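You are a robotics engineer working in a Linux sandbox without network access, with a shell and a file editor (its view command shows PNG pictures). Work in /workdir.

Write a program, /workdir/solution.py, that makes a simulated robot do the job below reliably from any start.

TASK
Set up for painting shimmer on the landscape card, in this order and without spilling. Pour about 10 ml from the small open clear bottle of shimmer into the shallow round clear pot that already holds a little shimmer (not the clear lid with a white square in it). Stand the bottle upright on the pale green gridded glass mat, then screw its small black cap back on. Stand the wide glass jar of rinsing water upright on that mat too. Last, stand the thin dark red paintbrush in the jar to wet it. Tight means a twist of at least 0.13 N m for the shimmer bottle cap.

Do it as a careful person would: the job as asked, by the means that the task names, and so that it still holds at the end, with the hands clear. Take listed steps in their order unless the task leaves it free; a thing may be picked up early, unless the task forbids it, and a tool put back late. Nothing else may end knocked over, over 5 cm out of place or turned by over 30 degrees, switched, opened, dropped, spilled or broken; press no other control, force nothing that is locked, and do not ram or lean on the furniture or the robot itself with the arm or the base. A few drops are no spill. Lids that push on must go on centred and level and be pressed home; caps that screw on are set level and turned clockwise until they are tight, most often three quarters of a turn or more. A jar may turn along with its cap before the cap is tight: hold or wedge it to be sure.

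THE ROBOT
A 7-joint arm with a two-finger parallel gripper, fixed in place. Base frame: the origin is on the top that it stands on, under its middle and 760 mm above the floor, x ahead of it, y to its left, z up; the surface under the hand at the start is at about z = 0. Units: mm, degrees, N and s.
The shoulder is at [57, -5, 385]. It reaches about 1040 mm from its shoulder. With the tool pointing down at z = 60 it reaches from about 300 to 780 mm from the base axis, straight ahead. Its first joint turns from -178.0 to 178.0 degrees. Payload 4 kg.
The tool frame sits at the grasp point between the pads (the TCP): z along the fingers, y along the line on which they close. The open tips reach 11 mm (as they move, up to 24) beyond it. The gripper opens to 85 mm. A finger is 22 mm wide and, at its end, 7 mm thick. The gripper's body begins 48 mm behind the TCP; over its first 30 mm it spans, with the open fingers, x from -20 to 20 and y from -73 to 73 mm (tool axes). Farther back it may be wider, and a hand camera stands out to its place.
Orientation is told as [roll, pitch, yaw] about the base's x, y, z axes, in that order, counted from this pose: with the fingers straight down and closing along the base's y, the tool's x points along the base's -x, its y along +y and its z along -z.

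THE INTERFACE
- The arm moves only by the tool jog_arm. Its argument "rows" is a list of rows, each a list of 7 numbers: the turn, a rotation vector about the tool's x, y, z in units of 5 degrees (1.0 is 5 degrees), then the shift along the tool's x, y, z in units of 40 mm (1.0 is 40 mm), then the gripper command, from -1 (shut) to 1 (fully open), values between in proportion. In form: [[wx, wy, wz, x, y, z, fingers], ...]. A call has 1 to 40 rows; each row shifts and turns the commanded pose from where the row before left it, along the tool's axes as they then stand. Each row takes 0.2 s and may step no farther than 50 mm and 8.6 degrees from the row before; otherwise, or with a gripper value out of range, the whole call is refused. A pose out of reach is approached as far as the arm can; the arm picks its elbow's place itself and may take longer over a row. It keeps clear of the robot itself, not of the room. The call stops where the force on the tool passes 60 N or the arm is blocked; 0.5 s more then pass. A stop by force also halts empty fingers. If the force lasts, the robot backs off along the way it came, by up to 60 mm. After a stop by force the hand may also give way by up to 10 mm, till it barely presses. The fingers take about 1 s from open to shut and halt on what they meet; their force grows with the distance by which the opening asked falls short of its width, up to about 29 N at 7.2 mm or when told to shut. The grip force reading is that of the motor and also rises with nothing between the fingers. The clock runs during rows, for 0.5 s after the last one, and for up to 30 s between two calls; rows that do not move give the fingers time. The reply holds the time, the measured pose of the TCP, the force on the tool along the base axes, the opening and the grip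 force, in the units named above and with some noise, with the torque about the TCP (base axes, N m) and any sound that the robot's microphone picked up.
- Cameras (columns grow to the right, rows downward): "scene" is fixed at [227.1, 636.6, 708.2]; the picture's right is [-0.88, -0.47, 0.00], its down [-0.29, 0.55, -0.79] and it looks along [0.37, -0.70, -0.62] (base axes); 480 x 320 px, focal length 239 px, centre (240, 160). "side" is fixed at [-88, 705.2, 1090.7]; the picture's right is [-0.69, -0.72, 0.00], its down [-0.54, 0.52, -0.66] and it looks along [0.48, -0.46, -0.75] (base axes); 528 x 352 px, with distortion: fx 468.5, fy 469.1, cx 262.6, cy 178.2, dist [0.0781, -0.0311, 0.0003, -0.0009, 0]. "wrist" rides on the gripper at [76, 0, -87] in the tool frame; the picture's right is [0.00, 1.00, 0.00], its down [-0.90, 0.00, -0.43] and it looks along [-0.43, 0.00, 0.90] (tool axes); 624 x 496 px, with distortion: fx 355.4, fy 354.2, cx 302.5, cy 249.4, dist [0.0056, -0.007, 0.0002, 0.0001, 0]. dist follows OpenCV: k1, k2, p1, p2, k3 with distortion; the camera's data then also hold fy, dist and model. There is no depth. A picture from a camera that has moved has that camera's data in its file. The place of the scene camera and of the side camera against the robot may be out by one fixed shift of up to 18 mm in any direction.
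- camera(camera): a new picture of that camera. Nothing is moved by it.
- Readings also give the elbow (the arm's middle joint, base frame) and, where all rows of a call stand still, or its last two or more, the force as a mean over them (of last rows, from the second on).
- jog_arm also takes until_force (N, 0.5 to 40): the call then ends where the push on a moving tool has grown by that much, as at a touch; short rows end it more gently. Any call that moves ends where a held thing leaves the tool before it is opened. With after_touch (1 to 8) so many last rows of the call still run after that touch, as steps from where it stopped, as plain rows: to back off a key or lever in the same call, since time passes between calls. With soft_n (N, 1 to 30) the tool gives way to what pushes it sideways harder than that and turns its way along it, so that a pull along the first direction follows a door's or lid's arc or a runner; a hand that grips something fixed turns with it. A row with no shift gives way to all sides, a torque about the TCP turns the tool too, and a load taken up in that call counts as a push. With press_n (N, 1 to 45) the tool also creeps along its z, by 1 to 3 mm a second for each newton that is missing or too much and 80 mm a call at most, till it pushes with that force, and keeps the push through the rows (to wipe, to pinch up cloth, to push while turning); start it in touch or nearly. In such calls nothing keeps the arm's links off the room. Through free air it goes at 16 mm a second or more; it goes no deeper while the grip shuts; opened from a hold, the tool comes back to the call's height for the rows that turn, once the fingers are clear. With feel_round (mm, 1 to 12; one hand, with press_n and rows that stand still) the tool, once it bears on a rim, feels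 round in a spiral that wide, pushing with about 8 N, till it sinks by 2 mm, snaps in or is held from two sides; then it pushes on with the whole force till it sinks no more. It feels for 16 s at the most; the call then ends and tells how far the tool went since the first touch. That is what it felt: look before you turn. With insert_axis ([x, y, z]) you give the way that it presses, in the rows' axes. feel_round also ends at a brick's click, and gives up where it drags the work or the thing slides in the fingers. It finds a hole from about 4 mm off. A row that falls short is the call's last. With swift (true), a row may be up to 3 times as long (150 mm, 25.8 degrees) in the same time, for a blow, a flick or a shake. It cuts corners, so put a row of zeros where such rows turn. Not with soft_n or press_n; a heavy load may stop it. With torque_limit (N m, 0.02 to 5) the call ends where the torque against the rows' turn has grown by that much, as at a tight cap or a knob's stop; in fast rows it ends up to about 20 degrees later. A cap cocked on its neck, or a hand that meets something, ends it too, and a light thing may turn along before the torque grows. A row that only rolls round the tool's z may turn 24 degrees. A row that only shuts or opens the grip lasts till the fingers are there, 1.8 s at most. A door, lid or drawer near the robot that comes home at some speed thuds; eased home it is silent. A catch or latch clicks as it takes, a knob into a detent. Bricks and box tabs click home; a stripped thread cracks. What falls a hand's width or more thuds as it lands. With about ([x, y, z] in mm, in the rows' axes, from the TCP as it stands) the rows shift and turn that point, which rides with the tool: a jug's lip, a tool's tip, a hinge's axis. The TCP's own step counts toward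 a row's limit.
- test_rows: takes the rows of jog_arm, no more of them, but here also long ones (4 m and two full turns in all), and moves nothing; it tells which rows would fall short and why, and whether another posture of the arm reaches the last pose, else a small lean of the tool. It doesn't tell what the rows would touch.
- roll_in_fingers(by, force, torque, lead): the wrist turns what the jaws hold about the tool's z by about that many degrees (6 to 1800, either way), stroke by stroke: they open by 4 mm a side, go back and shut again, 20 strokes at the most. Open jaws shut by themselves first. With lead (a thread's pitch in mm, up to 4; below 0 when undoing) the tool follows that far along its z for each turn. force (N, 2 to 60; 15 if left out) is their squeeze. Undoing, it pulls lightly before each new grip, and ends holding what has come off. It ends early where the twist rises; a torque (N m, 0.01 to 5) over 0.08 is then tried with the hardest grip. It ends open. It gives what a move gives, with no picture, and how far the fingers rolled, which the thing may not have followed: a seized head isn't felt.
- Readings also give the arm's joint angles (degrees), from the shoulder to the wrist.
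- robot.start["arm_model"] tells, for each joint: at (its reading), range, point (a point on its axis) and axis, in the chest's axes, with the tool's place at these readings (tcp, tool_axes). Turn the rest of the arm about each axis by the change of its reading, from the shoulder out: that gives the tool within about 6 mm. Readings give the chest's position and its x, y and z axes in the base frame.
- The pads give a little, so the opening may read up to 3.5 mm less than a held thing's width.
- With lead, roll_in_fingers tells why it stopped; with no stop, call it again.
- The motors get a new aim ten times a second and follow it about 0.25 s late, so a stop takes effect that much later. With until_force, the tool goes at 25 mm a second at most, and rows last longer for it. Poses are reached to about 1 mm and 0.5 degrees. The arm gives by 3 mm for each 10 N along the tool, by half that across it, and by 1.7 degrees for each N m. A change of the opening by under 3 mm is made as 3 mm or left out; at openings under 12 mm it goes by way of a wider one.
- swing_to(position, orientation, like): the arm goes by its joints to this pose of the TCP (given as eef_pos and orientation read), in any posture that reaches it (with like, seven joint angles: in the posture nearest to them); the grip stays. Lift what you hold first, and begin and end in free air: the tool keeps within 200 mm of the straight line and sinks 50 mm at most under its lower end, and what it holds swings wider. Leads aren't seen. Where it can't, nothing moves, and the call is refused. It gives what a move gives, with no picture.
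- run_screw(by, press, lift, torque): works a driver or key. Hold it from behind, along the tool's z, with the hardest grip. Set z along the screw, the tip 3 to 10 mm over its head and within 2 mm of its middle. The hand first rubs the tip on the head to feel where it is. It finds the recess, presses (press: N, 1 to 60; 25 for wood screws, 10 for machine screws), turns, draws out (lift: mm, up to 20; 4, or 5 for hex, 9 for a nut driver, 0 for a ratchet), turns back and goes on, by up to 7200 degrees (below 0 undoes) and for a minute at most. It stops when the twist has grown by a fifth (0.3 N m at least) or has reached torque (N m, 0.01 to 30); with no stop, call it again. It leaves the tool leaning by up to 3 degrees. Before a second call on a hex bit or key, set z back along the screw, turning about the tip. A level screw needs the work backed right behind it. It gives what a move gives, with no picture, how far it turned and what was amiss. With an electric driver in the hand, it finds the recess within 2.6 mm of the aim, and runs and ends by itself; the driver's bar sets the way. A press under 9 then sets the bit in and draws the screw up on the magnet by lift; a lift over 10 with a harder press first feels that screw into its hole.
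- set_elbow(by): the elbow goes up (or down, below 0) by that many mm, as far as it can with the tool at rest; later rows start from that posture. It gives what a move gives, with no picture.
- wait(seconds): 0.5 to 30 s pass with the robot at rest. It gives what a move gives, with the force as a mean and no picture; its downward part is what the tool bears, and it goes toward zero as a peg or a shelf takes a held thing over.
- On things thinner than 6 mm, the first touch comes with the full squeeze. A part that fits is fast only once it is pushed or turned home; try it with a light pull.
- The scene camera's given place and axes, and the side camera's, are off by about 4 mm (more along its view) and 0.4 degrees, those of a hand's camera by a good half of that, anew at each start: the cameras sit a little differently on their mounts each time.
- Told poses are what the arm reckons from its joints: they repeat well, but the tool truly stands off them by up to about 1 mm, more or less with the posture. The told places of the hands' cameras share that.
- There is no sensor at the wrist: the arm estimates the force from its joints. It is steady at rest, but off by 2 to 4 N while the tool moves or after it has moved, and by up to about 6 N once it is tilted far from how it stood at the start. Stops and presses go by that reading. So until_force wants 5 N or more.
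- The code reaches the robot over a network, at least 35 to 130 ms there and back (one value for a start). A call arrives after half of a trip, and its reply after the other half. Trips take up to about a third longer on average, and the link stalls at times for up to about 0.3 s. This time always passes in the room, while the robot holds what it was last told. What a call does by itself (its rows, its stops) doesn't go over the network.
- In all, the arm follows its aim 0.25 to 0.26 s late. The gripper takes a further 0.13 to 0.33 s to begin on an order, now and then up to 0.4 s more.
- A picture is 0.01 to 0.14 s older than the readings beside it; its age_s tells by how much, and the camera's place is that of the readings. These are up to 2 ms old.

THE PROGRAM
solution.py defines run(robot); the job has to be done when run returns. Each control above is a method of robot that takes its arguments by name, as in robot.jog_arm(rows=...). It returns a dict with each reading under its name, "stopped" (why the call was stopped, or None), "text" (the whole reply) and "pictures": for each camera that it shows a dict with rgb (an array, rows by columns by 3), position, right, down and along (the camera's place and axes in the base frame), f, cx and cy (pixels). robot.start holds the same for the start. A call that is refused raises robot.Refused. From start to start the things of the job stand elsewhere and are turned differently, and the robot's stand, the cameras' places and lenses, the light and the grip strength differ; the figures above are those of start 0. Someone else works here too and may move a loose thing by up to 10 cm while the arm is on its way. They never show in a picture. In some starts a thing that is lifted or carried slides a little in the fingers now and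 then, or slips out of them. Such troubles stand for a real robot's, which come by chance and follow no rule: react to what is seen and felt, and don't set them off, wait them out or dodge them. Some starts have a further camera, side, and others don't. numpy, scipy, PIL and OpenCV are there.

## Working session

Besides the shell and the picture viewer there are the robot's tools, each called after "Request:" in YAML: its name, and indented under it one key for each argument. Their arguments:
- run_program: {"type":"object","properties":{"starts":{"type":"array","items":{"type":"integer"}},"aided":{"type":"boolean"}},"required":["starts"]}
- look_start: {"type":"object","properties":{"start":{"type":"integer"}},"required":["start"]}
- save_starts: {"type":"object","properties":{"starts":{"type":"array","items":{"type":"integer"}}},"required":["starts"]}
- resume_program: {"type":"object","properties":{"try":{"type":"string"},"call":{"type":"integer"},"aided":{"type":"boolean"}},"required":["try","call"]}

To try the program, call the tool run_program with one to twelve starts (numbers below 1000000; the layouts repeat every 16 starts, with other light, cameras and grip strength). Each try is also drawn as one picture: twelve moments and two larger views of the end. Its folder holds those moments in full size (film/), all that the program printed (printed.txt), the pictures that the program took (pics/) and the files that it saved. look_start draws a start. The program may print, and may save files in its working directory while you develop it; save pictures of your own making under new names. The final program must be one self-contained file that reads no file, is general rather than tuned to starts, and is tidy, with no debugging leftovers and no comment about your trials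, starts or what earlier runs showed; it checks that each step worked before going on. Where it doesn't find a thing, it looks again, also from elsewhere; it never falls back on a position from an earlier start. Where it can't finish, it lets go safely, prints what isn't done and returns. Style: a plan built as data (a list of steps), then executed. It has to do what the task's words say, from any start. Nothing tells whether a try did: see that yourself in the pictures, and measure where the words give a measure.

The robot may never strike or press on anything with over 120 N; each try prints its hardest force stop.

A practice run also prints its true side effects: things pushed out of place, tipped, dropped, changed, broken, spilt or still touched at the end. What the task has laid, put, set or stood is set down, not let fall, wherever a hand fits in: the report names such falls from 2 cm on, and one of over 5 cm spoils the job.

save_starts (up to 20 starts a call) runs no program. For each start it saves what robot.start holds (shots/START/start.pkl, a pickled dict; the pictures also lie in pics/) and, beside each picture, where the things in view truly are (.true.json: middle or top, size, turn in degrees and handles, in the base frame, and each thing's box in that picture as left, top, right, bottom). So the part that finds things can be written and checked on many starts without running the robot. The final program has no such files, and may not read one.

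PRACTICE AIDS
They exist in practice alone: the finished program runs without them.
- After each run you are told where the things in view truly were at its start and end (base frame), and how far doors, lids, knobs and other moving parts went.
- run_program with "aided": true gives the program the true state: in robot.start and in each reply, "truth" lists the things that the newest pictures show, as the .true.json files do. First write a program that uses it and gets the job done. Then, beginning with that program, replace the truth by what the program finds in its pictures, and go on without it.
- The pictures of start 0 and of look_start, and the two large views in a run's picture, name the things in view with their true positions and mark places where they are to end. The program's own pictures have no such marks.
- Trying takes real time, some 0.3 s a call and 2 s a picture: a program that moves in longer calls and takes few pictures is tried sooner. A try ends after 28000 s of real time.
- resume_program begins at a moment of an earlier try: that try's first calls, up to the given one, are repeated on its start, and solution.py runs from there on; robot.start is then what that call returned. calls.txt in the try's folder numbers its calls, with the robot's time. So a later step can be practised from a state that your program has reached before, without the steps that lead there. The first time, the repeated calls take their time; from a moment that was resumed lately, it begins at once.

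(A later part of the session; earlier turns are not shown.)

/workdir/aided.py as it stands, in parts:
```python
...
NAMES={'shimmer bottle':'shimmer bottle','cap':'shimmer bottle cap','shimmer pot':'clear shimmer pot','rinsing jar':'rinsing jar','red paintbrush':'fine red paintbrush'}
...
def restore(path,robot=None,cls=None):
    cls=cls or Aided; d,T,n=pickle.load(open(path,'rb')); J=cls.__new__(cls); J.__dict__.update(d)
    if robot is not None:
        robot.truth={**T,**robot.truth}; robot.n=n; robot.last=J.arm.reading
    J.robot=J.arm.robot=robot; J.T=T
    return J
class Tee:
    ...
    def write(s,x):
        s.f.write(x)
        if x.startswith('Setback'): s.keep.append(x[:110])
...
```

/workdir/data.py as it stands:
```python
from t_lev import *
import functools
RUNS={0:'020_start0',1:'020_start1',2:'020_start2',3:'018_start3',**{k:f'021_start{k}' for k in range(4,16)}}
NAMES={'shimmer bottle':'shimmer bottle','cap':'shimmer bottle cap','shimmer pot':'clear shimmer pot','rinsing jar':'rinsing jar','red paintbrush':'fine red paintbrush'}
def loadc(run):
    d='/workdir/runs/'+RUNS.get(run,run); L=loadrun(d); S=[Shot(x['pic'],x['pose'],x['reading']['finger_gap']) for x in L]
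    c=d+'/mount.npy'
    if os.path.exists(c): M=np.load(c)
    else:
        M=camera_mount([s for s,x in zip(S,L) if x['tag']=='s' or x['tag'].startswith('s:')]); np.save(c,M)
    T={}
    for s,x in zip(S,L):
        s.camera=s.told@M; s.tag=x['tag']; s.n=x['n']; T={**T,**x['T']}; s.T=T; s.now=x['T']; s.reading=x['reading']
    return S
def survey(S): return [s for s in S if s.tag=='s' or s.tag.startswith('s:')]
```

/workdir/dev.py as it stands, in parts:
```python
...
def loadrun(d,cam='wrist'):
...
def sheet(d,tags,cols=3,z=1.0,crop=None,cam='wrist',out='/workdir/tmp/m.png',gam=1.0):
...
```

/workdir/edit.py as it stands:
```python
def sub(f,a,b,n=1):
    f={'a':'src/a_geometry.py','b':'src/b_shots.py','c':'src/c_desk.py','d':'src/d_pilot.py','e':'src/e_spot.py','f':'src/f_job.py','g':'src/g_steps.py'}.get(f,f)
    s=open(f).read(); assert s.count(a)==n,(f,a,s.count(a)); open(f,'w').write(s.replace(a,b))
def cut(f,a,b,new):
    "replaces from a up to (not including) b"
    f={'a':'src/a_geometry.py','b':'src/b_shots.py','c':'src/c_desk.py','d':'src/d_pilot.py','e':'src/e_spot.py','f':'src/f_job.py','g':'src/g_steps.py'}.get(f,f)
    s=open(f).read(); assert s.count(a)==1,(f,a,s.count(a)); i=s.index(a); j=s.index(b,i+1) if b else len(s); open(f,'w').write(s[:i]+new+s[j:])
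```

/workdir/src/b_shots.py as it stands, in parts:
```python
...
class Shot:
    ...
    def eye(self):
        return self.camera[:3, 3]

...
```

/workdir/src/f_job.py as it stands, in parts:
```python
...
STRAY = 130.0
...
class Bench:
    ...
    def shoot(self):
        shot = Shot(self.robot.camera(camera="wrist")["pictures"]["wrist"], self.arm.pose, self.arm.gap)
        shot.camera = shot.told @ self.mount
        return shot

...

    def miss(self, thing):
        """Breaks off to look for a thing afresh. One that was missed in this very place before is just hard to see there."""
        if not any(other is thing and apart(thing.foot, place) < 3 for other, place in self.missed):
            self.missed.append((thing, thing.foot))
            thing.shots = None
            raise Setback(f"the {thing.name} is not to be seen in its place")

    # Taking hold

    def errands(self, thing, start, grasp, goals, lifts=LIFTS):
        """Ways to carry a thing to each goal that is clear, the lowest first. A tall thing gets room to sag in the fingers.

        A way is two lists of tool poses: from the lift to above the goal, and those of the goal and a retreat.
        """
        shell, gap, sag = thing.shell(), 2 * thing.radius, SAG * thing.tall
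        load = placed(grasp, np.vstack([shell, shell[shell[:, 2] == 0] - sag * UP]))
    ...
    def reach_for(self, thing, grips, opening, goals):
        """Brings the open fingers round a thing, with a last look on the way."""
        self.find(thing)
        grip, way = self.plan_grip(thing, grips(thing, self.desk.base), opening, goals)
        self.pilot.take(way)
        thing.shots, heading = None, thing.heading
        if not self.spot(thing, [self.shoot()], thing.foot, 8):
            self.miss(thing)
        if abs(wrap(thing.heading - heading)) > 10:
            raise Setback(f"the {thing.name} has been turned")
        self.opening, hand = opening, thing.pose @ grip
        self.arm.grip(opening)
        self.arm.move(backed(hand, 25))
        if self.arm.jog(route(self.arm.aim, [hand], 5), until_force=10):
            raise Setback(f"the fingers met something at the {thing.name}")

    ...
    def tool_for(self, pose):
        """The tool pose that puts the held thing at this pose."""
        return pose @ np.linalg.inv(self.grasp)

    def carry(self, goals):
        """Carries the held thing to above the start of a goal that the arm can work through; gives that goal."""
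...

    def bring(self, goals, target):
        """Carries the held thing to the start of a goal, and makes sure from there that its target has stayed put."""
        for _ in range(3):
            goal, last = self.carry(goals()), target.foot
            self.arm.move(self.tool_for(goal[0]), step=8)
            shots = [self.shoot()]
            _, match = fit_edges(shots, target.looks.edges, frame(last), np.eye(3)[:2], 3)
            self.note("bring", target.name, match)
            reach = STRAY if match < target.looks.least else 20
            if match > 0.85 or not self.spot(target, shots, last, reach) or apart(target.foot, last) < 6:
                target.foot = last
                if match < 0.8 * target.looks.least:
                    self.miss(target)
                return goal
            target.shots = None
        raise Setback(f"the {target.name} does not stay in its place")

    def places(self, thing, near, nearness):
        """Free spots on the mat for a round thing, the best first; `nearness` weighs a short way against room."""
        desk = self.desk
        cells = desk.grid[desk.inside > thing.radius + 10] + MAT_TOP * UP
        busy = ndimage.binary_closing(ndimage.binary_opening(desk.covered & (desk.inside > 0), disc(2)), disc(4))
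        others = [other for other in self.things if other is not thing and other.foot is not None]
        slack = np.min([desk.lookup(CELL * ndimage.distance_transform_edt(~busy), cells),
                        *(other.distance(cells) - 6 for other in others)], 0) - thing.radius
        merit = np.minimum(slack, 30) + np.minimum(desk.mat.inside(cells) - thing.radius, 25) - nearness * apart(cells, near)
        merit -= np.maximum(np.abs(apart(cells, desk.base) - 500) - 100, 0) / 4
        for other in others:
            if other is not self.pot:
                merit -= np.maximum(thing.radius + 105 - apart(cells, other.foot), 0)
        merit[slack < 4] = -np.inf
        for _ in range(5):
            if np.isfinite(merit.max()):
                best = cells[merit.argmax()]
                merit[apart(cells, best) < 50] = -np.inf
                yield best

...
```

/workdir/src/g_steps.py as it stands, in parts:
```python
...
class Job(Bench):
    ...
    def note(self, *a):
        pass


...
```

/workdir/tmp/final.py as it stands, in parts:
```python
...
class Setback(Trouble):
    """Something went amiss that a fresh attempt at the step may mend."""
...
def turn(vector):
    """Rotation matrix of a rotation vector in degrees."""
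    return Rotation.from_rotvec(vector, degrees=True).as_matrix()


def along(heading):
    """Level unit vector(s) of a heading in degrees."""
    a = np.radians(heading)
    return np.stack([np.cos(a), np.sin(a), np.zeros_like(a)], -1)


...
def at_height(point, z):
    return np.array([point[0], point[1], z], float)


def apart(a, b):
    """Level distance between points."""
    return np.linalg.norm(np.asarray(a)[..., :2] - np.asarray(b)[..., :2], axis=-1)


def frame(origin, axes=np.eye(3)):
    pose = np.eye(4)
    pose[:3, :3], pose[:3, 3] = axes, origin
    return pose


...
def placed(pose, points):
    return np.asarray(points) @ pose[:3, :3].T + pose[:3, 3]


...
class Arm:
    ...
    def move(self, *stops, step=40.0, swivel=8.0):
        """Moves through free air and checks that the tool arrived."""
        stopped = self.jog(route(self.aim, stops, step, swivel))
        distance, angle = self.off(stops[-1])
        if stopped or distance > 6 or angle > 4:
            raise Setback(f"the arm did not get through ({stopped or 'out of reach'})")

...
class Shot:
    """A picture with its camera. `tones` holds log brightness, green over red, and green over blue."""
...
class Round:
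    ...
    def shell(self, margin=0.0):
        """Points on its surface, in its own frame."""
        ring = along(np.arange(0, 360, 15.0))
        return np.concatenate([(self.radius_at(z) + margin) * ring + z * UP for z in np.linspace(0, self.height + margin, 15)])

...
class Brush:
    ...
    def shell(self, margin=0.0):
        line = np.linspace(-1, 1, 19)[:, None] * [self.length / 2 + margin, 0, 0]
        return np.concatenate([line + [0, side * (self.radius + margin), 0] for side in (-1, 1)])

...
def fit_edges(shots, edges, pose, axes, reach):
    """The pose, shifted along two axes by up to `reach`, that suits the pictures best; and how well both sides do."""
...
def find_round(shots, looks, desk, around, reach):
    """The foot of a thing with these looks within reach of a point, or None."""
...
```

```bash
cd /workdir && sed -n '93,114p;276,292p' runs/034_start80010/log.txt | sed -E 's/ q \[[^]]*\]//; s/ M \[[^]]*\]//; s/ mean force.*//' | cut -c1-170; ls runs/034_start80010/pics | head -50 | tr '\n' ' '; cat dev.py | head -80; grep -m2 "stop" runs/034_start16006/log.txt | cut -c1-300
```

```text
#90 jog_arm  6 t 179.1 [461.7, 365.9, 63.7] [-0.2, 54.8, -158.1] F [0.0, -1.6, 0.0] gap 35.6 40.0
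#91 jog_arm  25 t 184.7 [392.2, 265.5, 63.2] [-0.1, 54.7, 116.2] F [-0.9, -0.1, -0.4] gap 35.6 40.2
#92 jog_arm  1 t 185.5 [392.1, 264.1, 59.5] [-0.1, 54.8, 116.2] F [-0.3, -0.7, 0.5] gap 35.6 40.4
#93 camera wrist pour:bring
  HELD shimmer bottle [-0.4  0.2 -1.6] 0 0
  NOTE bring shimmer pot 0.45
  SPOT pot 130.0 ok [0.88, 0.38] [-30.2  60.2]
#95 jog_arm  1 t 187.9 [392.2, 264.2, 62.7] [-0.1, 54.7, 116.2] F [-0.2, -0.4, -0.8] gap 35.6 39.7
#96 jog_arm  13 t 191.2 [318.5, 281.7, 62.6] [-0.1, 54.7, 155.5] F [-0.2, -1.0, 0.3] gap 35.6 39.8
#97 jog_arm  1 t 192.0 [318.7, 282.1, 59.9] [-0.2, 54.7, 155.4] F [-0.8, -0.5, 0.6] gap 35.6 39.7
#98 camera wrist pour:bring
  HELD shimmer bottle [-0.6  0.1 -1.2] 0 0
  NOTE bring shimmer pot 0.04
  SPOT pot 130.0 ok [0.72, 0.4] [-90.5  88.8]
#100 jog_arm  1 t 193.4 [318.5, 281.7, 63.2] [-0.1, 54.7, 155.5] F [-1.2, -0.9, 0.1] gap 35.6 39.8
#101 jog_arm  9 t 195.8 [253.8, 297.6, 62.3] [-0.5, 54.7, 163.7] F [0.3, -1.0, 0.0] gap 35.6 39.1
#102 jog_arm  1 t 196.7 [253.7, 297.6, 59.5] [-0.5, 54.7, 163.7] F [-0.7, -0.8, 0.1] gap 35.6 39.8
#103 camera wrist pour:bring
  HELD shimmer bottle [-0.4 -0.  -1.6] 0 0
  NOTE bring shimmer pot 0.18
  SPOT pot 130.0 ok [0.76, 0.35] [-155.5  108.2]
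Setback: the shimmer pot does not stay in its place.
#248 camera wrist stand_jar:reach_for
  SPOT jar 8 ok [1.08] [0.2 0.8]
#249 jog_arm  1 t 536.6 [255.2, 597.5, 122.4] [-0.1, 35.0, -108.3] F [0.9, -1.3, 1.9] gap 85.1 0.0
#250 jog_arm  2 t 537.6 [265.2, 629.9, 73.1] [0.0, 34.9, -107.8] F [-0.3, -0.8, 1.7] gap 85.1 0.1
#251 jog_arm {'until_force': 10} 5 t 539.3 [269.7, 643.5, 52.9] [-0.1, 34.9, -107.8] F [-1.3, -1.9, 2.7] gap 85.1 0.1
#252 jog_arm  1 t 541.2 [270.1, 643.2, 52.9] [-0.1, 35.0, -107.8] F [-1.0, -1.5, 3.2] gap 68.8 39.6
#254 jog_arm  9 t 544.8 [270.1, 642.9, 106.0] [-0.1, 35.0, -107.9] F [-0.2, -1.2, 0.9] gap 49.7 1.5 stopped in row 9: the held thing left the tool; the commanded pose is 
Setback: the arm did not get through (stopped in row 9: the held thing left the tool; the commanded pose is now the measured one).
#255 wait {'seconds': 1} 0 t 546.5 [270.0, 643.1, 106.0] [-0.1, 35.0, -107.9] F [0.0, -1.3, 0.9] gap 0.0 31.9
#256 jog_arm  1 t 548.5 [270.1, 643.0, 105.9] [-0.1, 35.0, -107.9] F [-0.1, -1.3, 0.8] gap 85.1 0.0
#257 jog_arm  6 t 550.3 [255.1, 595.6, 176.0] [-0.1, 35.0, -107.9] F [-0.3, -0.2, 1.3] gap 85.1 0.1
#258 jog_arm  1 t 551.1 [254.9, 595.9, 175.7] [-0.1, 35.0, -107.9] F [-0.4, -0.2, 1.3] gap 85.1 0.0
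#260 jog_arm  23 t 556.5 [239.3, 606.9, 186.0] [0.0, -25.1, 50.5] F [-0.9, -0.3, 1.0] gap 85.1 0.1
#261 camera wrist stand_jar/jar:close_views
#263 jog_arm  17 t 560.8 [387.4, 577.3, 117.7] [0.1, 50.5, -29.2] F [0.7, -1.6, 1.5] gap 85.1 0.1
#264 camera wrist stand_jar/jar:close_views
  SPOT jar 30 ok [0.7, 0.13] [0.6 1.2]
000_scene.json 000_scene.png 000_side.json 000_side.png 000_wrist.json 000_wrist.png 003_wrist.json 003_wrist.png 007_wrist.json 007_wrist.png 010_wrist.json 010_wrist.png 014_wrist.json 014_wrist.png 017_wrist.json 017_wrist.png 020_wrist.json 020_wrist.png 027_wrist.json 027_wrist.png 030_wrist.json 030_wrist.png 034_wrist.json 034_wrist.png 038_wrist.json 038_wrist.png 042_wrist.json 042_wrist.png 046_wrist.json 046_wrist.png 049_wrist.json 049_wrist.png 056_wrist.json 056_wrist.png 062_wrist.json 062_wrist.png 070_wrist.json 070_wrist.png 071_wrist.json 071_wrist.png 074_wrist.json 074_wrist.png 093_wrist.json 093_wrist.png 096_wrist.json 096_wrist.png 103_wrist.json 103_wrist.png 108_wrist.json 108_wrist.png "development helpers: loads src parts, logs calls, saves pictures"
import glob,pickle,time,sys,os
for _f in sorted(glob.glob('/workdir/src/*.py')): exec(compile(open(_f).read(),_f,'exec'),globals())
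class Spy:
    def __init__(s,robot,verbose=True):
        s._r=robot; s.start=robot.start; s.Refused=robot.Refused; s.n=0; s.last=robot.start; s.verbose=verbose; s.tag=''; s.truth={}
        s.note(robot.start)
    def note(s,l):
        s.now={t['name']:t for t in l.get('truth') or []}; s.truth.update(s.now)
    def __getattr__(s,name):
        def f(**k):
            try: l=getattr(s._r,name)(**k)
            except s.Refused as e: print('  REFUSED',name,np.round(k.get('like',[])),str(e)[:200]); raise
            s.n+=1; s.note(l)
            if name=='camera':
                c=k['camera']; pic=dict(l['pictures'][c]); pic.pop('rgb')
                pickle.dump(dict(pic=pic,reading={a:b for a,b in s.last.items() if a in('eef_pos','orientation','finger_gap','time','joint angles')},truth=l.get('truth'),tag=s.tag),open(f'{s.n:03d}_{c}.pkl','wb'))
                if s.verbose: print(f'#{s.n} camera {c} {s.tag}')
            elif 'eef_pos' in l:
                s.last=l
                extra=[x for x in l['text'].split('\n') if not x.startswith(('time','eef','orient','wrist_f','moment','finger_gap','grip_f','joint','elbow','chest'))]
                if s.verbose: print(f'#{s.n}',name,{a:b for a,b in k.items() if a not in('rows','position','orientation','like')} or '',len(k.get('rows',[])),'t',l['time'],l['eef_pos'],l['orientation'],'F',l['wrist_force'],'M',l['moment'],'gap',l['finger_gap'],l['grip_force'],'q',[round(x) for x in l['joint angles']],*extra)
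            elif s.verbose and 'in reach' not in l['text'][:24]: print(f'#{s.n}',name,l['text'][:300])
            return l
        return f
    def pic(s,tag,cam='wrist'):
        s.tag=tag; l=s.camera(camera=cam); s.tag=''; return l
    def at(s,name):
        t=s.truth[name]; return np.array([*t['centre'][:2],t['foot_top_z'][0]],float)
    def show(s,*names):
        for n in names:
            t=s.truth.get(n); print('   TRUTH',n,t and (t['centre'],t['yaw'],t['tilt'],t['foot_top_z'],{k:v for k,v in t.items() if k not in('name','centre','size','yaw','tilt','foot_top_z')}))
def loadrun(d,cam='wrist'):
    out=[]
    pngs=sorted(glob.glob(f'{d}/pics/*_{cam}.png'),key=lambda f:int(os.path.basename(f).split('_')[0]))
    pk=sorted(glob.glob(f'{d}/*_{cam}.pkl')); pngs=pngs[len(pngs)-len(pk):]
    for f,png in zip(pk,pngs):
        x=pickle.load(open(f,'rb')); x['n']=int(os.path.basename(f).split('_')[0])
        x['pic']['rgb']=cv2.imread(png)[...,::-1].copy()
        r=x['reading']; x['pose']=frame(r['eef_pos'],Rotation.from_euler('xyz',r['orientation'],degrees=True).as_matrix()@FINGERS_DOWN)
        x['T']={t['name']:t for t in x['truth'] or []}
        out.append(x)
    return out

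def sheet(d,tags,cols=3,z=1.0,crop=None,cam='wrist',out='/workdir/tmp/m.png',gam=1.0):
    from mont import mont
    if os.path.exists(out): os.remove(out)
    L=loadrun(d,cam); ims=[]
    for t in tags:
        for x in L:
            if x['tag']==t or x['n']==t:
                i=x['pic']['rgb'][...,::-1]
                if crop: i=i[crop[1]:crop[3],crop[0]:crop[2]]
                i=cv2.resize((255*(i/255.)**gam).astype(np.uint8),None,fx=z,fy=z,interpolation=cv2.INTER_CUBIC if z>=1 else cv2.INTER_AREA)
                cv2.putText(i,f"{x['n']} {x['tag']}",(4,14),0,.5,(0,255,255)); ims.append(i)
    mont(ims,out,cols)
def crops(d,tags,name,half=45,out='/workdir/tmp/m.png',cols=4,px=440,gam=0.8,dz=0,show=True):
    "crops round a true thing, scaled alike"
    from cam0 import View as V
    from mont import mont
    ims=[]
    for x in loadrun(d) if isinstance(d,str) else d:
        if (tags is None or x['tag'] in tags or x['n'] in tags) and name in x['T']:
            v=V(x['pic']); c=np.array(x['T'][name]['centre'])+dz*UP; w=unit(c-v.o); rt=unit(np.cross(w,UP)) if abs(w[2])<.97 else v.A[0]; dn=np.cross(w,rt)
            a,b=np.meshgrid(np.linspace(-half,half,px),np.linspace(-half,half,px))
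            i=(255*(v.sample(c+a[...,None]*rt+b[...,None]*dn)/255.)**gam).astype(np.uint8)[...,::-1].copy()
            cv2.putText(i,f"{x['n']} {x['tag']}",(4,14),0,.5,(0,255,255)); ims.append(i)
    if show: mont(ims,out,cols)
    return ims
#70 jog_arm {'until_force': 6} 15 t 148.9 [185.4, 435.3, 33.4] [0.6, 44.8, -9.8] F [0.7, 0.3, 2.7] M [-0.15, -0.3, -0.16] gap 35.6 32.4 q [14, 105, -84, 86, 60, 70, 80] stopped in row 13: the force on the tool changed by as much as was asked; the commanded pose now lies on the row's line, as far alo
#101 jog_arm {'until_force': 6} 25 t 215.4 [181.5, 437.2, 105.8] [-0.2, 8.0, 15.5] F [-0.2, 1.2, 0.1] M [-0.42, -0.13, -0.08] gap 25.5 31.9 q [93, 51, 36, 101, 134, -50, -16] stopped in row 15: the force on the tool changed by as much as was asked; the commanded pose now lies on the row's line, as f
```

```bash
cd /workdir && python - <<'E'
from dev import *
sheet('runs/034_start80010',[93,98,103],cols=3,z=0.9)
E
grep -n "stops so far" runs/034_start16006/log.txt | head -2 | cut -c1-400; n=$(grep -n "stops so far" runs/034_start16006/log.txt | head -1 | cut -d: -f1); sed -n "$((n-3)),$((n))p" runs/034_start16006/log.txt | cut -c1-400
```

```text
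125:#115 jog_arm {'press_n': 12} 31 t 245.5 [181.7, 438.2, 94.2] [0.0, 0.0, -42.7] F [1.2, -0.6, 1.1] M [0.04, 0.21, -0.13] gap 25.2 32.3 q [110, 61, 59, 106, 115, -56, -62] stops so far: 1 stopped in row 24: the arm was blocked (arm near the robot's body); the commanded pose is now the measured one
126:#116 jog_arm {'press_n': 1} 6 t 247.2 [181.8, 439.5, 94.0] [0.0, 0.0, -42.7] F [1.1, -0.8, 0.9] M [0.01, 0.2, -0.16] gap 25.2 32.4 q [110, 61, 59, 106, 115, -56, -63] mean force: [1.08, -0.82, 1.1] stops so far: 1
#112 jog_arm  1 t 232.3 [181.8, 437.8, 96.3] [0.2, -0.1, -159.3] F [-1.1, 1.8, 0.2] M [-0.42, -0.22, -0.14] gap 45.5 0.0 q [84, 46, 15, 105, 160, -32, 145]
#113 jog_arm  1 t 233.6 [181.8, 437.9, 96.3] [0.2, -0.1, -159.3] F [-1.3, 1.9, 0.2] M [-0.42, -0.22, -0.13] gap 25.2 31.7 q [84, 46, 15, 105, 160, -32, 145] mean force: [-1.22, 1.87, 0.21]
#114 jog_arm {'press_n': 12} 31 t 240.4 [181.0, 437.6, 94.9] [0.1, 0.1, 51.0] F [-0.9, 1.5, 12.9] M [0.02, 0.15, -0.22] gap 25.2 30.9 q [104, 55, 48, 106, 123, -47, 25]
#115 jog_arm {'press_n': 12} 31 t 245.5 [181.7, 438.2, 94.2] [0.0, 0.0, -42.7] F [1.2, -0.6, 1.1] M [0.04, 0.21, -0.13] gap 25.2 32.3 q [110, 61, 59, 106, 115, -56, -62] stops so far: 1 stopped in row 24: the arm was blocked (arm near the robot's body); the commanded pose is now the measured one
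```

View /workdir/tmp/m.png

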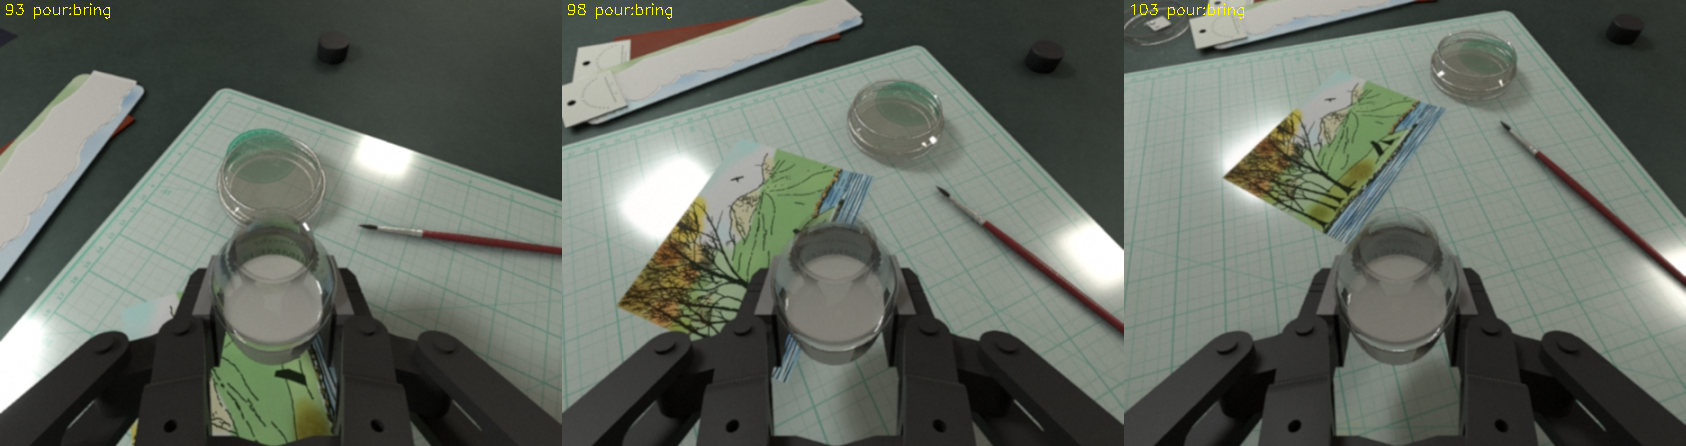

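```bash
cd /workdir && cat > t_bring.py <<'E'
from aided import *
rng=np.random.default_rng(0)
tag=sys.argv[1]; tname={'pour':'pot','seat_cap':'bottle','wet_brush':'jar'}[tag]; hname={'pour':'bottle','seat_cap':'cap','wet_brush':'brush'}[tag]
for d in sorted(glob.glob('runs/03[024]_start*')):
    if not os.path.exists(d+'/state_survey.pkl'): continue
    J=restore(d+'/state_survey.pkl'); target=getattr(J,tname); held=getattr(J,hname); out=[]
    for x in loadrun(d):
        if x['tag']!=tag+':bring' or NAMES[target.name] not in x['T'] or NAMES[held.name] not in x['T']: continue
        t=x['T'][NAMES[target.name]]; true=at_height(t['centre'],5); h=x['T'][NAMES[held.name]]
        if abs(apart(true,h['centre'])-78)>8 and tag=='pour': continue
        res=[]
        for hide in (0,1):
            s=Shot(x['pic'],x['pose'],x['reading']['finger_gap']); s.camera=s.told@J.mount
            if hide:
                P=frame(h['centre'],turn((h['yaw'])*UP)) if hname=='brush' else frame(np.array(h['centre'])-held.height/2*UP)
                s.hide(placed(P,held.shell(float(sys.argv[2]))))
            _,m=fit_edges([s],target.looks.edges,frame(true),np.eye(3)[:2],3)
            last=true+rng.uniform(20,100)*along(rng.uniform(0,360)); last[2]=5
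            _,m2=fit_edges([s],target.looks.edges,frame(last),np.eye(3)[:2],3)
            DEBUG.clear(); f=find_round([s],target.looks,J.desk,last,130)
            good=max([a*b for a,b,p in DEBUG if apart(p,true)<6],default=0); bad=max([a*b for a,b,p in DEBUG if apart(p,true)>=6],default=0)
            res.append(f'm {m:.2f} off {m2:.2f} good {good:.2f} bad {bad:.2f}')
        print(d[5:].ljust(16),x['n'],' | '.join(res))
E
python t_bring.py pour 1
```

```text
030_start0       56 m 0.83 off 0.04 good 0.82 bad 0.50 | m 0.85 off 0.09 good 0.85 bad 0.48
030_start1       57 m 0.80 off 0.46 good 0.63 bad 0.23 | m 0.96 off 0.21 good 0.61 bad 0.16
030_start10      60 m 0.54 off 0.13 good 0.45 bad 0.39 | m 0.62 off 0.13 good 0.33 bad 0.20
030_start11      58 m 0.95 off -0.01 good 0.86 bad 0.17 | m 0.98 off 0.11 good 0.87 bad 0.36
030_start11      90 m 0.78 off 0.12 good 0.74 bad 0.34 | m 1.04 off 0.08 good 0.96 bad 0.22
030_start12      57 m 0.36 off 0.31 good 0.22 bad 0.30 | m 0.50 off 0.19 good 0.33 bad 0.16
030_start12      90 m 0.49 off 0.06 good 0.40 bad 0.51 | m 0.59 off 0.18 good 0.41 bad 0.12
030_start14      56 m 0.88 off 0.04 good 0.75 bad 0.22 | m 0.79 off 0.00 good 0.73 bad 0.16
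030_start15      58 m 0.70 off 0.02 good 0.58 bad 0.52 | m 0.91 off 0.12 good 0.46 bad 0.04
030_start2       58 m 0.87 off 0.00 good 0.78 bad 0.22 | m 1.05 off 0.13 good 0.97 bad 0.29
030_start3       58 m 0.51 off -0.05 good 0.44 bad 0.27 | m 0.62 off -0.04 good 0.46 bad 0.22
030_start6       63 m 0.77 off 0.22 good 0.72 bad 0.25 | m 0.74 off 0.12 good 0.72 bad 0.24
030_start6       99 m 0.66 off 0.17 good 0.57 bad 0.70 | m 0.85 off -0.11 good 0.75 bad 0.24
030_start7       56 m 0.99 off 0.26 good 0.80 bad 0.21 | m 1.02 off 0.13 good 0.80 bad 0.14
030_start9       60 m 0.87 off 0.10 good 0.80 bad 0.44 | m 0.99 off 0.29 good 0.88 bad 0.13
032_start120     59 m 0.79 off 0.02 good 0.66 bad 0.45 | m 1.06 off 0.10 good 0.92 bad 0.27
032_start123     57 m 0.81 off 0.18 good 0.70 bad 0.34 | m 0.81 off 0.14 good 0.73 bad 0.18
032_start124     59 m 0.67 off 0.17 good 0.49 bad 0.68 | m 0.70 off 0.18 good 0.44 bad 0.27
```

```bash
cd /workdir && python - <<'E'
s=open('t_bring.py').read()
s=s.replace(" or NAMES[target.name] not in x['T']","").replace("t=x['T'][NAMES[target.name]]","t=x['T'].get(NAMES[target.name]) or (J.T[NAMES[target.name]] if tag=='pour' else None)\n        if t is None: continue\n        pass").replace("pass; true","true").replace("runs/03[024]_start*","runs/03[24]_start*")
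open('t_bring.py','w').write(s)
E
python t_bring.py pour 1; ls runs/034_start1600 | head -30 | tr '\n' ' '
```

```text
032_start120     59 m 0.79 off 0.24 good 0.67 bad 0.27 | m 1.06 off 0.16 good 0.89 bad 0.25
032_start123     57 m 0.81 off 0.17 good 0.72 bad 0.35 | m 0.81 off 0.15 good 0.72 bad 0.29
032_start124     59 m 0.67 off 0.18 good 0.49 bad 0.64 | m 0.70 off 0.26 good 0.44 bad 0.22
003_wrist.pkl 006_wrist.pkl 009_wrist.pkl 012_wrist.pkl 015_wrist.pkl 018_wrist.pkl 021_wrist.pkl 024_wrist.pkl 027_wrist.pkl 032_wrist.pkl 035_wrist.pkl 038_wrist.pkl 041_wrist.pkl 046_wrist.pkl 051_wrist.pkl 056_wrist.pkl 057_wrist.pkl 059_wrist.pkl 075_wrist.pkl 080_wrist.pkl 083_wrist.pkl 088_wrist.pkl 098_wrist.pkl 101_wrist.pkl 106_wrist.pkl 115_wrist.pkl 128_wrist.pkl 130_wrist.pkl 132_wrist.pkl 141_wrist.pkl 
```

```bash
cd /workdir && sed -i "s/-78)>8/-96.5)>8/" t_bring.py && python t_bring.py pour 1
```

```text
032_start116     63 m 0.77 off 0.06 good 0.73 bad 0.27 | m 0.79 off 0.30 good 0.78 bad 0.25
032_start117     59 m 0.61 off 0.14 good 0.52 bad 0.58 | m 0.88 off -0.05 good 0.76 bad 0.17
034_start3202    58 m 0.76 off 0.24 good 0.70 bad 0.55 | m 1.01 off 0.15 good 0.91 bad 0.45
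```

```bash
cd /workdir && python - <<'E'
from aided import *
for d in sorted(glob.glob('runs/034_start*'))[:4]:
    L=loadrun(d); print(d,len(L),len(glob.glob(d+'/pics/*_wrist.png')),[(x['n'],'shimmer bottle' in x['T'],'clear shimmer pot' in x['T'],x['T'].get('shimmer bottle',{}).get('centre')) for x in L if x['tag']=='pour:bring'])
    J=restore(d+'/state_survey.pkl'); print(J.T['clear shimmer pot']['centre'])
E
```

```text
runs/034_start1600 41 42 [(56, True, True, [459.0, 118.0, 69.0])]
[464.0, 205.0, 15.0]
runs/034_start160011 42 43 [(57, True, True, [228.0, 392.0, 69.0])]
[143.0, 409.0, 15.0]
runs/034_start16006 43 44 [(59, True, True, [210.0, 355.0, 69.0])]
[125.0, 370.0, 15.0]
runs/034_start2401 41 42 [(56, True, True, [384.0, 425.0, 69.0])]
[468.0, 452.0, 15.0]
```

```bash
cd /workdir && sed -i "s/-96.5)>8/-87)>6/" t_bring.py && python t_bring.py pour 1
```

```text
032_start112     56 m 0.71 off 0.05 good 0.68 bad 0.47 | m 0.85 off 0.09 good 0.87 bad 0.39
032_start116     63 m 0.77 off 0.05 good 0.74 bad 0.37 | m 0.79 off 0.03 good 0.79 bad 0.50
032_start116     92 m 0.76 off 0.12 good 0.74 bad 0.77 | m 0.88 off 0.04 good 0.87 bad 0.26
032_start117     59 m 0.61 off 0.13 good 0.53 bad 0.57 | m 0.88 off 0.19 good 0.76 bad 0.16
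032_start120     59 m 0.79 off -0.00 good 0.67 bad 0.38 | m 1.06 off 0.21 good 0.91 bad 0.26
032_start123     57 m 0.81 off 0.19 good 0.73 bad 0.26 | m 0.81 off 0.15 good 0.72 bad 0.31
032_start124     59 m 0.67 off 0.05 good 0.49 bad 0.67 | m 0.70 off 0.15 good 0.45 bad 0.15
032_start124     96 m 0.47 off 0.12 good 0.39 bad 0.58 | m 0.56 off 0.12 good 0.35 bad 0.19
034_start1600    56 m 0.79 off 0.10 good 0.76 bad 0.54 | m 0.88 off 0.09 good 0.86 bad 0.55
034_start160011  57 m 0.85 off 0.18 good 0.80 bad 0.29 | m 0.85 off 0.23 good 0.80 bad 0.18
034_start16006   59 m 0.62 off 0.17 good 0.50 bad 0.33 | m 0.62 off 0.01 good 0.51 bad 0.21
034_start2401    56 m 0.70 off 0.03 good 0.26 bad 0.84 | m 0.94 off 0.00 good 0.29 bad 0.13
034_start32007   58 m 1.01 off 0.17 good 0.78 bad 0.46 | m 1.01 off 0.12 good 0.85 bad 0.29
034_start3202    58 m 0.76 off 0.06 good 0.72 bad 0.45 | m 1.01 off 0.07 good 0.93 bad 0.48
034_start48008   57 m 0.78 off 0.18 good 0.73 bad 0.85 | m 1.05 off 0.12 good 0.99 bad 0.34
034_start48008   97 m 0.81 off 0.23 good 0.78 bad 0.78 | m 0.93 off 0.10 good 0.90 bad 0.15
034_start4803    56 m 0.66 off 0.15 good 0.53 bad 0.71 | m 0.82 off 0.10 good 0.66 bad 0.16
034_start4803    89 m 0.74 off 0.14 good 0.61 bad 0.71 | m 0.80 off 0.08 good 0.69 bad 0.09
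034_start64009   60 m 0.82 off 0.12 good 0.62 bad 0.45 | m 1.03 off -0.02 good 0.77 bad 0.17
034_start6404    55 m 0.60 off 0.02 good 0.58 bad 0.35 | m 0.83 off 0.00 good 0.78 bad 0.22
034_start80010   57 m 0.60 off -0.08 good 0.49 bad 0.59 | m 0.76 off -0.05 good 0.61 bad 0.40
034_start80010   93 m 0.46 off 0.11 good 0.31 bad 0.92 | m 0.60 off 0.02 good 0.46 bad 0.19
034_start80010   154 m 0.73 off -0.07 good 0.61 bad 0.27 | m 0.73 off 0.12 good 0.62 bad 0.24
034_start8005    59 m 0.72 off 0.24 good 0.69 bad 0.26 | m 0.74 off -0.18 good 0.72 bad 0.14
034_start8005    94 m 0.86 off 0.13 good 0.84 bad 0.48 | m 0.86 off 0.00 good 0.85 bad 0.19
```

```bash
cd /workdir && python - <<'E'
from edit import *
cut('f','    def bring(self, goals, target):','    def places(','''    def bring(self, goals, target):
        """Carries the held thing to the start of a goal, and makes sure from there that its target has stayed put."""
        goal, last, looks = self.carry(goals()), target.foot, target.looks
        self.arm.move(self.tool_for(goal[0]), step=8)
        shot = self.shoot()
        shot.hide(placed(self.arm.pose @ self.grasp, self.held.shell(1)))
        _, match = fit_edges([shot], looks.edges, frame(last), np.eye(3)[:2], 3)
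        self.note("bring", target.name, match)
        seen = None if match > 0.85 else find_round([shot], looks, self.desk, last, STRAY if match < looks.least else 20)
        if seen is not None and apart(seen, last) > 6:
            self.miss(target, seen)
        elif match < 0.8 * looks.least:
            self.miss(target, last)
        return goal

''')
cut('f','    def miss(self, thing):','    # Taking hold','''    def miss(self, thing, guess):
        """Breaks off to look for a thing afresh. One that was missed in this very place before is just hard to see there."""
        if not any(other is thing and apart(thing.foot, place) < 3 for other, place in self.missed):
            self.missed.append((thing, thing.foot))
            thing.foot, thing.shots = guess, None
            raise Setback(f"the {thing.name} is not to be seen in its place")

''')
sub('f',"            self.miss(thing)\n","            self.miss(thing, thing.foot)\n")
E
python t_bring.py seat_cap 1; python t_bring.py wet_brush 1
```

```text
032_start112     97 m 0.57 off 0.17 good 0.52 bad 0.15 | m 0.57 off 0.25 good 0.50 bad 0.22
032_start112     133 m 0.63 off 0.14 good 0.58 bad 0.15 | m 0.63 off 0.27 good 0.57 bad 0.14
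032_start116     132 m 0.94 off 0.02 good 0.90 bad 0.52 | m 0.94 off 0.38 good 0.90 bad 0.52
032_start117     99 m 1.03 off 0.00 good 0.96 bad 0.19 | m 1.03 off 0.42 good 0.97 bad 0.18
032_start120     102 m 0.71 off 0.17 good 0.64 bad 0.14 | m 0.71 off 0.19 good 0.63 bad 0.13
032_start123     99 m 0.74 off 0.22 good 0.67 bad 0.16 | m 0.74 off 0.10 good 0.69 bad 0.23
032_start124     134 m 0.90 off 0.08 good 0.88 bad 0.35 | m 0.90 off 0.00 good 0.88 bad 0.38
034_start1600    98 m 0.65 off 0.07 good 0.52 bad 0.16 | m 0.65 off 0.37 good 0.51 bad 0.16
034_start160011  99 m 0.66 off -0.05 good 0.64 bad 0.11 | m 0.66 off 0.08 good 0.66 bad 0.38
034_start16006   99 m 0.93 off 0.18 good 0.84 bad 0.09 | m 0.93 off 0.07 good 0.83 bad 0.52
034_start2401    94 m 1.02 off 0.04 good 0.99 bad 0.20 | m 1.02 off 0.18 good 1.00 bad 0.12
034_start32007   95 m 0.95 off 0.09 good 0.91 bad 0.19 | m 0.95 off 0.37 good 0.92 bad 0.17
034_start3202    100 m 0.76 off 0.13 good 0.74 bad 0.19 | m 0.76 off 0.14 good 0.74 bad 0.15
034_start48008   138 m 0.61 off 0.12 good 0.53 bad 0.32 | m 0.61 off 0.16 good 0.55 bad 0.30
034_start4803    124 m 0.63 off 0.35 good 0.59 bad 0.37 | m 0.63 off 0.08 good 0.60 bad 0.38
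034_start64009   99 m 0.94 off 0.11 good 0.92 bad 0.45 | m 0.94 off 0.21 good 0.93 bad 0.35
034_start6404    95 m 0.88 off 0.01 good 0.71 bad 0.50 | m 0.88 off 0.08 good 0.80 bad 0.57
034_start80010   191 m 0.92 off -0.02 good 0.89 bad 0.50 | m 0.92 off 0.07 good 0.90 bad 0.50
034_start8005    134 m 0.96 off 0.33 good 0.88 bad 0.16 | m 0.96 off 0.13 good 0.92 bad 0.22
032_start112     232 m 1.07 off 0.12 good 1.03 bad 0.21 | m 1.12 off 0.17 good 0.82 bad 0.29
032_start116     228 m 1.01 off 0.00 good 0.96 bad 0.14 | m 1.06 off 0.08 good 0.88 bad 0.23
032_start117     198 m 0.92 off 0.15 good 0.93 bad 0.17 | m 1.03 off 0.00 good 0.80 bad 0.30
032_start120     226 m 0.80 off 0.00 good 0.61 bad 0.17 | m 0.82 off 0.05 good 0.57 bad 0.18
032_start123     194 m 1.03 off 0.10 good 0.98 bad 0.23 | m 1.09 off 0.29 good 0.83 bad 0.23
032_start124     257 m 1.00 off 0.19 good 0.99 bad 0.19 | m 1.05 off 0.18 good 0.88 bad 0.16
034_start1600    194 m 1.03 off 0.26 good 0.98 bad 0.23 | m 1.10 off 0.00 good 0.80 bad 0.24
034_start160011  202 m 1.05 off 0.46 good 1.00 bad 0.22 | m 1.07 off 0.20 good 0.82 bad 0.28
034_start16006   216 m 1.02 off 0.27 good 0.98 bad 0.22 | m 1.04 off 0.15 good 0.80 bad 0.21
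034_start2401    188 m 1.03 off 0.11 good 0.97 bad 0.28 | m 1.06 off 0.00 good 0.90 bad 0.21
034_start32007   188 m 1.04 off 0.00 good 1.02 bad 0.09 | m 1.03 off 0.00 good 0.85 bad 0.17
034_start3202    220 m 1.04 off 0.05 good 1.02 bad 0.26 | m 1.06 off 0.11 good 0.90 bad 0.22
034_start48008   239 m 1.05 off 0.27 good 0.99 bad 0.15 | m 1.10 off 0.18 good 0.74 bad 0.25
034_start4803    220 m 1.04 off 0.12 good 1.03 bad 0.27 | m 1.06 off 0.23 good 0.90 bad 0.21
034_start64009   210 m 1.02 off 0.16 good 1.01 bad 0.23 | m 1.04 off 0.23 good 0.88 bad 0.13
034_start6404    211 m 1.00 off 0.12 good 0.87 bad 0.17 | m 1.06 off 0.17 good 0.86 bad 0.20
034_start80010   305 m 1.04 off 0.12 good 1.02 bad 0.21 | m 1.07 off 0.13 good 0.90 bad 0.22
034_start8005    229 m 0.94 off 0.07 good 0.86 bad 0.17 | m 0.97 off 0.09 good 0.69 bad 0.30
```

```bash
cd /workdir && n=$(grep -n "^Setback" runs/034_start3202/log.txt | tail -1 | cut -d: -f1); sed -n "$((n-12)),$((n+34))p" runs/034_start3202/log.txt | sed -E 's/ M \[[^]]*\]//; s/ F \[[^]]*\]//; s/ mean force.*//' | cut -c1-170; grep -h PLAN runs/034_*/log.txt | grep jar | tr '\n' ' '
```

```text
#155 camera wrist stand_jar/jar:close_views
#157 jog_arm  19 t 303.2 [389.4, 550.9, 118.6] [-0.2, 50.8, -53.0] gap 84.8 0.1 q [9, 104, -98, 70, 64, 62, 59]
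#158 camera wrist stand_jar/jar:close_views
  SPOT jar 30 ok [0.55, 0.13] [0.1 0.8]
  PLAN rinsing jar 150 s
#160 jog_arm  10 t 336.1 [307.1, 610.0, 123.9] [-0.2, 35.1, -90.7] gap 84.8 0.1 q [43, 56, -28, 95, 63, 4, -26]
#161 camera wrist stand_jar:reach_for
  SPOT jar 8 ok [1.09] [ 0.6 -0.2]
#162 jog_arm  1 t 337.0 [307.3, 609.8, 123.9] [-0.1, 35.1, -90.7] gap 84.8 0.1 q [43, 56, -28, 95, 63, 4, -26]
#163 jog_arm  2 t 338.0 [308.1, 643.9, 73.4] [0.4, 35.0, -90.3] gap 84.8 0.1 q [49, 63, -23, 88, 62, 2, -26]
#164 jog_arm {'until_force': 10} 5 t 339.6 [307.6, 657.9, 52.7] [0.3, 35.0, -90.3] gap 84.8 0.1 q [50, 66, -23, 85, 62, 2, -26]
#165 jog_arm  1 t 341.4 [307.3, 657.8, 52.9] [0.3, 35.0, -90.3] gap 69.7 27.4 q [50, 66, -23, 85, 62, 2, -26]
Setback: there is no safe way for the rinsing jar.
#166 wait {'seconds': 1} 0 t 345.0 [307.3, 657.8, 52.9] [0.3, 35.0, -90.3] gap 69.7 27.6 q [50, 66, -23, 85, 62, 2, -26]
#167 jog_arm  2 t 346.0 [307.6, 658.2, 57.2] [0.3, 35.0, -90.3] gap 69.7 27.1 q [49, 66, -24, 85, 62, 3, -26]
#168 jog_arm {'until_force': 6} 20 t 348.9 [307.9, 658.8, 52.9] [0.3, 35.1, -90.3] gap 69.7 27.6 q [50, 66, -23, 85, 62, 2, -26] stopped in row 5: the force on the tool c
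#169 jog_arm  1 t 350.1 [308.0, 657.9, 52.9] [0.3, 35.1, -90.3] gap 85.1 0.2 q [50, 66, -23, 85, 62, 2, -26]
#170 jog_arm  6 t 351.9 [307.0, 608.2, 121.8] [0.2, 35.1, -90.3] gap 85.1 0.0 q [44, 56, -26, 96, 61, 2, -24]
#171 jog_arm  1 t 352.6 [307.5, 608.6, 121.8] [0.3, 35.1, -90.3] gap 85.1 0.1 q [44, 56, -26, 96, 61, 2, -24]
#172 jog_arm  8 t 355.6 [344.5, 433.6, 306.0] [0.3, 35.2, -90.3] gap 85.1 0.1 q [-4, 43, -72, 111, 46, 28, 1]
#173 swing_to  0 t 363.0 [423.6, 359.8, 279.9] [-0.1, -25.3, 51.8] gap 85.1 0.0 q [-2, 39, -67, 111, 64, 40, 133]
#175 jog_arm  9 t 366.2 [278.7, 621.3, 187.0] [0.0, -25.3, 51.7] gap 85.1 0.1 q [49, 57, -50, 85, 76, 50, 105]
#176 camera wrist stand_jar/jar:close_views
#178 jog_arm  19 t 370.9 [388.2, 551.2, 118.3] [0.1, 51.0, -52.9] gap 85.1 0.2 q [11, 86, -66, 70, 22, 45, 81]
#179 camera wrist stand_jar/jar:close_views
  SPOT jar 30 ok [0.62, 0.09] [0.4 0.9]
  PLAN rinsing jar 53 s
#180 jog_arm  10 t 403.6 [196.2, 448.4, 365.2] [0.1, 50.8, -53.0] gap 85.1 0.0 q [-5, 51, -83, 111, 9, 33, 60]
#181 swing_to  0 t 408.4 [343.4, 432.8, 306.1] [-0.1, 35.1, -90.4] gap 85.1 0.0 q [-6, 60, -92, 111, 72, 48, -19]
#183 jog_arm  8 t 410.7 [307.9, 609.9, 122.4] [-0.2, 35.1, -90.8] gap 85.1 0.0 q [26, 76, -68, 95, 101, 37, -41]
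#184 camera wrist stand_jar:reach_for
  SPOT jar 8 ok [1.09] [0.1 0.4]
#185 jog_arm  1 t 411.6 [308.4, 609.7, 122.4] [-0.2, 35.1, -90.9] gap 85.1 0.1 q [26, 76, -68, 95, 101, 37, -41]
#186 jog_arm  2 t 412.6 [308.6, 644.5, 73.7] [0.3, 35.0, -90.6] gap 85.1 0.0 q [31, 81, -64, 87, 104, 35, -41]
#187 jog_arm {'until_force': 10} 5 t 414.1 [308.4, 658.1, 52.5] [0.3, 34.9, -90.6] gap 85.1 0.0 q [32, 84, -64, 84, 105, 35, -40]
#188 jog_arm  1 t 416.0 [309.0, 658.4, 52.6] [0.3, 35.0, -90.5] gap 69.7 27.3 q [32, 84, -64, 84, 104, 35, -39]
#190 jog_arm  5 t 418.5 [309.2, 658.1, 82.7] [0.3, 34.9, -90.5] gap 69.7 27.5 q [32, 81, -65, 84, 100, 36, -37]
#191 jog_arm  25 t 424.1 [385.4, 405.7, 104.5] [0.3, 35.0, -90.5] gap 69.7 27.6 q [-3, 73, -63, 115, 106, 27, -34]
#192 jog_arm {'until_force': 6} 21 t 428.3 [385.7, 406.2, 57.8] [0.3, 34.9, -90.5] gap 69.7 27.9 q [-3, 80, -62, 114, 116, 29, -38] stopped in row 19: the force on the to
#193 jog_arm  1 t 429.5 [386.0, 405.4, 58.0] [0.3, 34.9, -90.5] gap 85.1 0.0 q [-3, 80, -62, 114, 116, 29, -37]
#194 jog_arm  6 t 431.3 [384.8, 356.1, 127.4] [0.4, 35.0, -90.5] gap 85.1 0.0 q [-10, 68, -63, 121, 102, 23, -29]
#195 jog_arm  1 t 432.1 [384.9, 356.1, 127.1] [0.3, 35.0, -90.5] gap 85.1 0.1 q [-10, 68, -63, 121, 102, 23, -28]
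#197 jog_arm  16 t 435.9 [337.8, 412.8, 190.6] [-0.3, -25.4, -7.5] gap 85.1 0.1 q [36, 56, -61, 102, 78, 77, 45]
#198 camera wrist stand_jar/jar:close_views
#200 jog_arm  12 t 439.3 [366.8, 361.8, 191.0] [-0.1, -25.5, 67.0] gap 85.1 0.1 q [-1, 55, -71, 122, 91, 41, 122]
#201 camera wrist stand_jar/jar:close_views
  SPOT jar 30 ok [0.8, 0.18] [1.7 0.8]
  PLAN rinsing jar 40 s   PLAN rinsing jar 3 s   PLAN rinsing jar 124 s   PLAN rinsing jar 37 s   PLAN rinsing jar 1 s   PLAN rinsing jar 150 s   PLAN rinsing jar 53 s   PLAN rinsing jar 185 s   PLAN rinsing jar 94 s   PLAN rinsing jar 129 s   PLAN rinsing jar 256 s   PLAN rinsing jar 2 s   PLAN rinsing jar 1 s   PLAN rinsing jar 43 s 
```

```bash
cd /workdir && python - <<'E'
from aided import *
L=loadrun('runs/034_start1600')
for x in L:
    if x['n'] in (38,75,80): print(x['n'],x['T'].get('shimmer bottle'),x['T'].get('clear shimmer pot'))
E
for d in runs/03[24]_start*; do echo $d $(grep -h "NOTE level\|NOTE tilt" $d/log.txt | sed 's/ *NOTE //' | tr '\n' ';'); done; ls runs/034_start1600 | grep -v pkl; cat t_levv.py | head -40
```

```text
38 {'name': 'shimmer bottle', 'centre': [727.0, 102.0, 37.0], 'size': [37.0, 37.0, 74.0], 'yaw': 4.0, 'tilt': 0, 'foot_top_z': [0.0, 74.0]} {'name': 'clear shimmer pot', 'centre': [464.0, 205.0, 15.0], 'size': [66.0, 66.0, 19.0], 'yaw': 30.0, 'tilt': 0, 'foot_top_z': [5.0, 24.0]}
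75 {'name': 'shimmer bottle', 'centre': [394.0, 258.0, 42.0], 'size': [37.0, 37.0, 74.0], 'yaw': 93.0, 'tilt': 0, 'foot_top_z': [5.0, 79.0]} {'name': 'clear shimmer pot', 'centre': [464.0, 205.0, 15.0], 'size': [66.0, 66.0, 19.0], 'yaw': 30.0, 'tilt': 0, 'foot_top_z': [5.0, 24.0]}
80 {'name': 'shimmer bottle', 'centre': [394.0, 258.0, 42.0], 'size': [37.0, 37.0, 74.0], 'yaw': 93.0, 'tilt': 0, 'foot_top_z': [5.0, 79.0]} {'name': 'clear shimmer pot', 'centre': [464.0, 205.0, 15.0], 'size': [66.0, 66.0, 19.0], 'yaw': 30.0, 'tilt': 0, 'foot_top_z': [5.0, 24.0]}
runs/032_start112 level 45.54 poured 0.0;tilt 78.9 78.8;level 32.16 poured 12.44;
runs/032_start116 level 42.55 poured 0.0;level 41.9 poured 0.61;tilt 80.7 80.5;level 31.99 poured 9.82;
runs/032_start117 level 44.16 poured 0.0;tilt 79.74 79.6;level 31.85 poured 11.44;
runs/032_start120 level 38.29 poured 0.0;tilt 83.3 82.9;level 27.99 poured 9.57;
runs/032_start123 level 39.36 poured 0.0;tilt 82.6 82.5;level 28.58 poured 10.02;
runs/032_start124 level 39.18 poured 0.0;tilt 82.72 82.5;level 30.06 poured 8.47;tilt 83.36 83.0;level 28.73 poured 9.71;
runs/034_start1600 level 35.25 poured 0.0;tilt 85.29 85.1;level 24.28 poured 10.2;
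runs/034_start160011 level 41.05 poured 0.0;tilt 81.59 81.7;level 28.58 poured 11.59;
runs/034_start16006 level 43.61 poured 0.0;tilt 80.07 80.3;level 32.4 poured 10.42;
runs/034_start2401 level 45.29 poured 0.0;tilt 79.06 79.3;level 32.41 poured 11.97;
runs/034_start32007 level 42.19 poured 0.0;tilt 80.91 80.9;level 31.1 poured 10.31;
runs/034_start3202 level 36.69 poured 0.0;tilt 84.35 84.3;level 25.46 poured 10.44;
runs/034_start48008 level 35.13 poured 0.0;tilt 85.38 85.2;level 26.05 poured 8.43;tilt 86.04 85.8;level 25.51 poured 8.94;
runs/034_start4803 level 37.25 poured 0.0;tilt 83.98 83.8;level 28.34 poured 8.28;tilt 84.71 84.8;level 27.19 poured 9.34;
runs/034_start64009 level 37.08 poured 0.0;tilt 84.1 83.9;level 25.55 poured 10.71;
runs/034_start6404 level 37.47 poured 0.0;tilt 83.84 83.8;level 27.52 poured 9.25;
runs/034_start80010 level 36.55 poured 0.0;tilt 84.44 84.2;level 27.51 poured 8.41;level 28.67 poured 7.32;tilt 85.11 85.3;level 26.84 poured 9.03;
runs/034_start8005 level 43.56 poured 0.0;level 42.66 poured 0.84;tilt 80.1 79.8;level 33.36 poured 9.48;
calls.txt
film
film.png
log.txt
pics
printed.txt
solution.py
from data import *
ims=[]
for k in map(int,sys.argv[1].split(',')):
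    S=loadc(k)
    for tag in('pour/bottle','stand_bottle/bottle'):
        for s in [s for s in S if s.tag.startswith(tag)][:2]:
            f=foot(s,'shimmer bottle'); i=crop(s,f+37*UP,40,340,gam=.8); cv2.putText(i,f'L{k}',(4,34),0,.5,(0,255,255)); ims.append(i)
mont(ims,'tmp/m.png',4)
```

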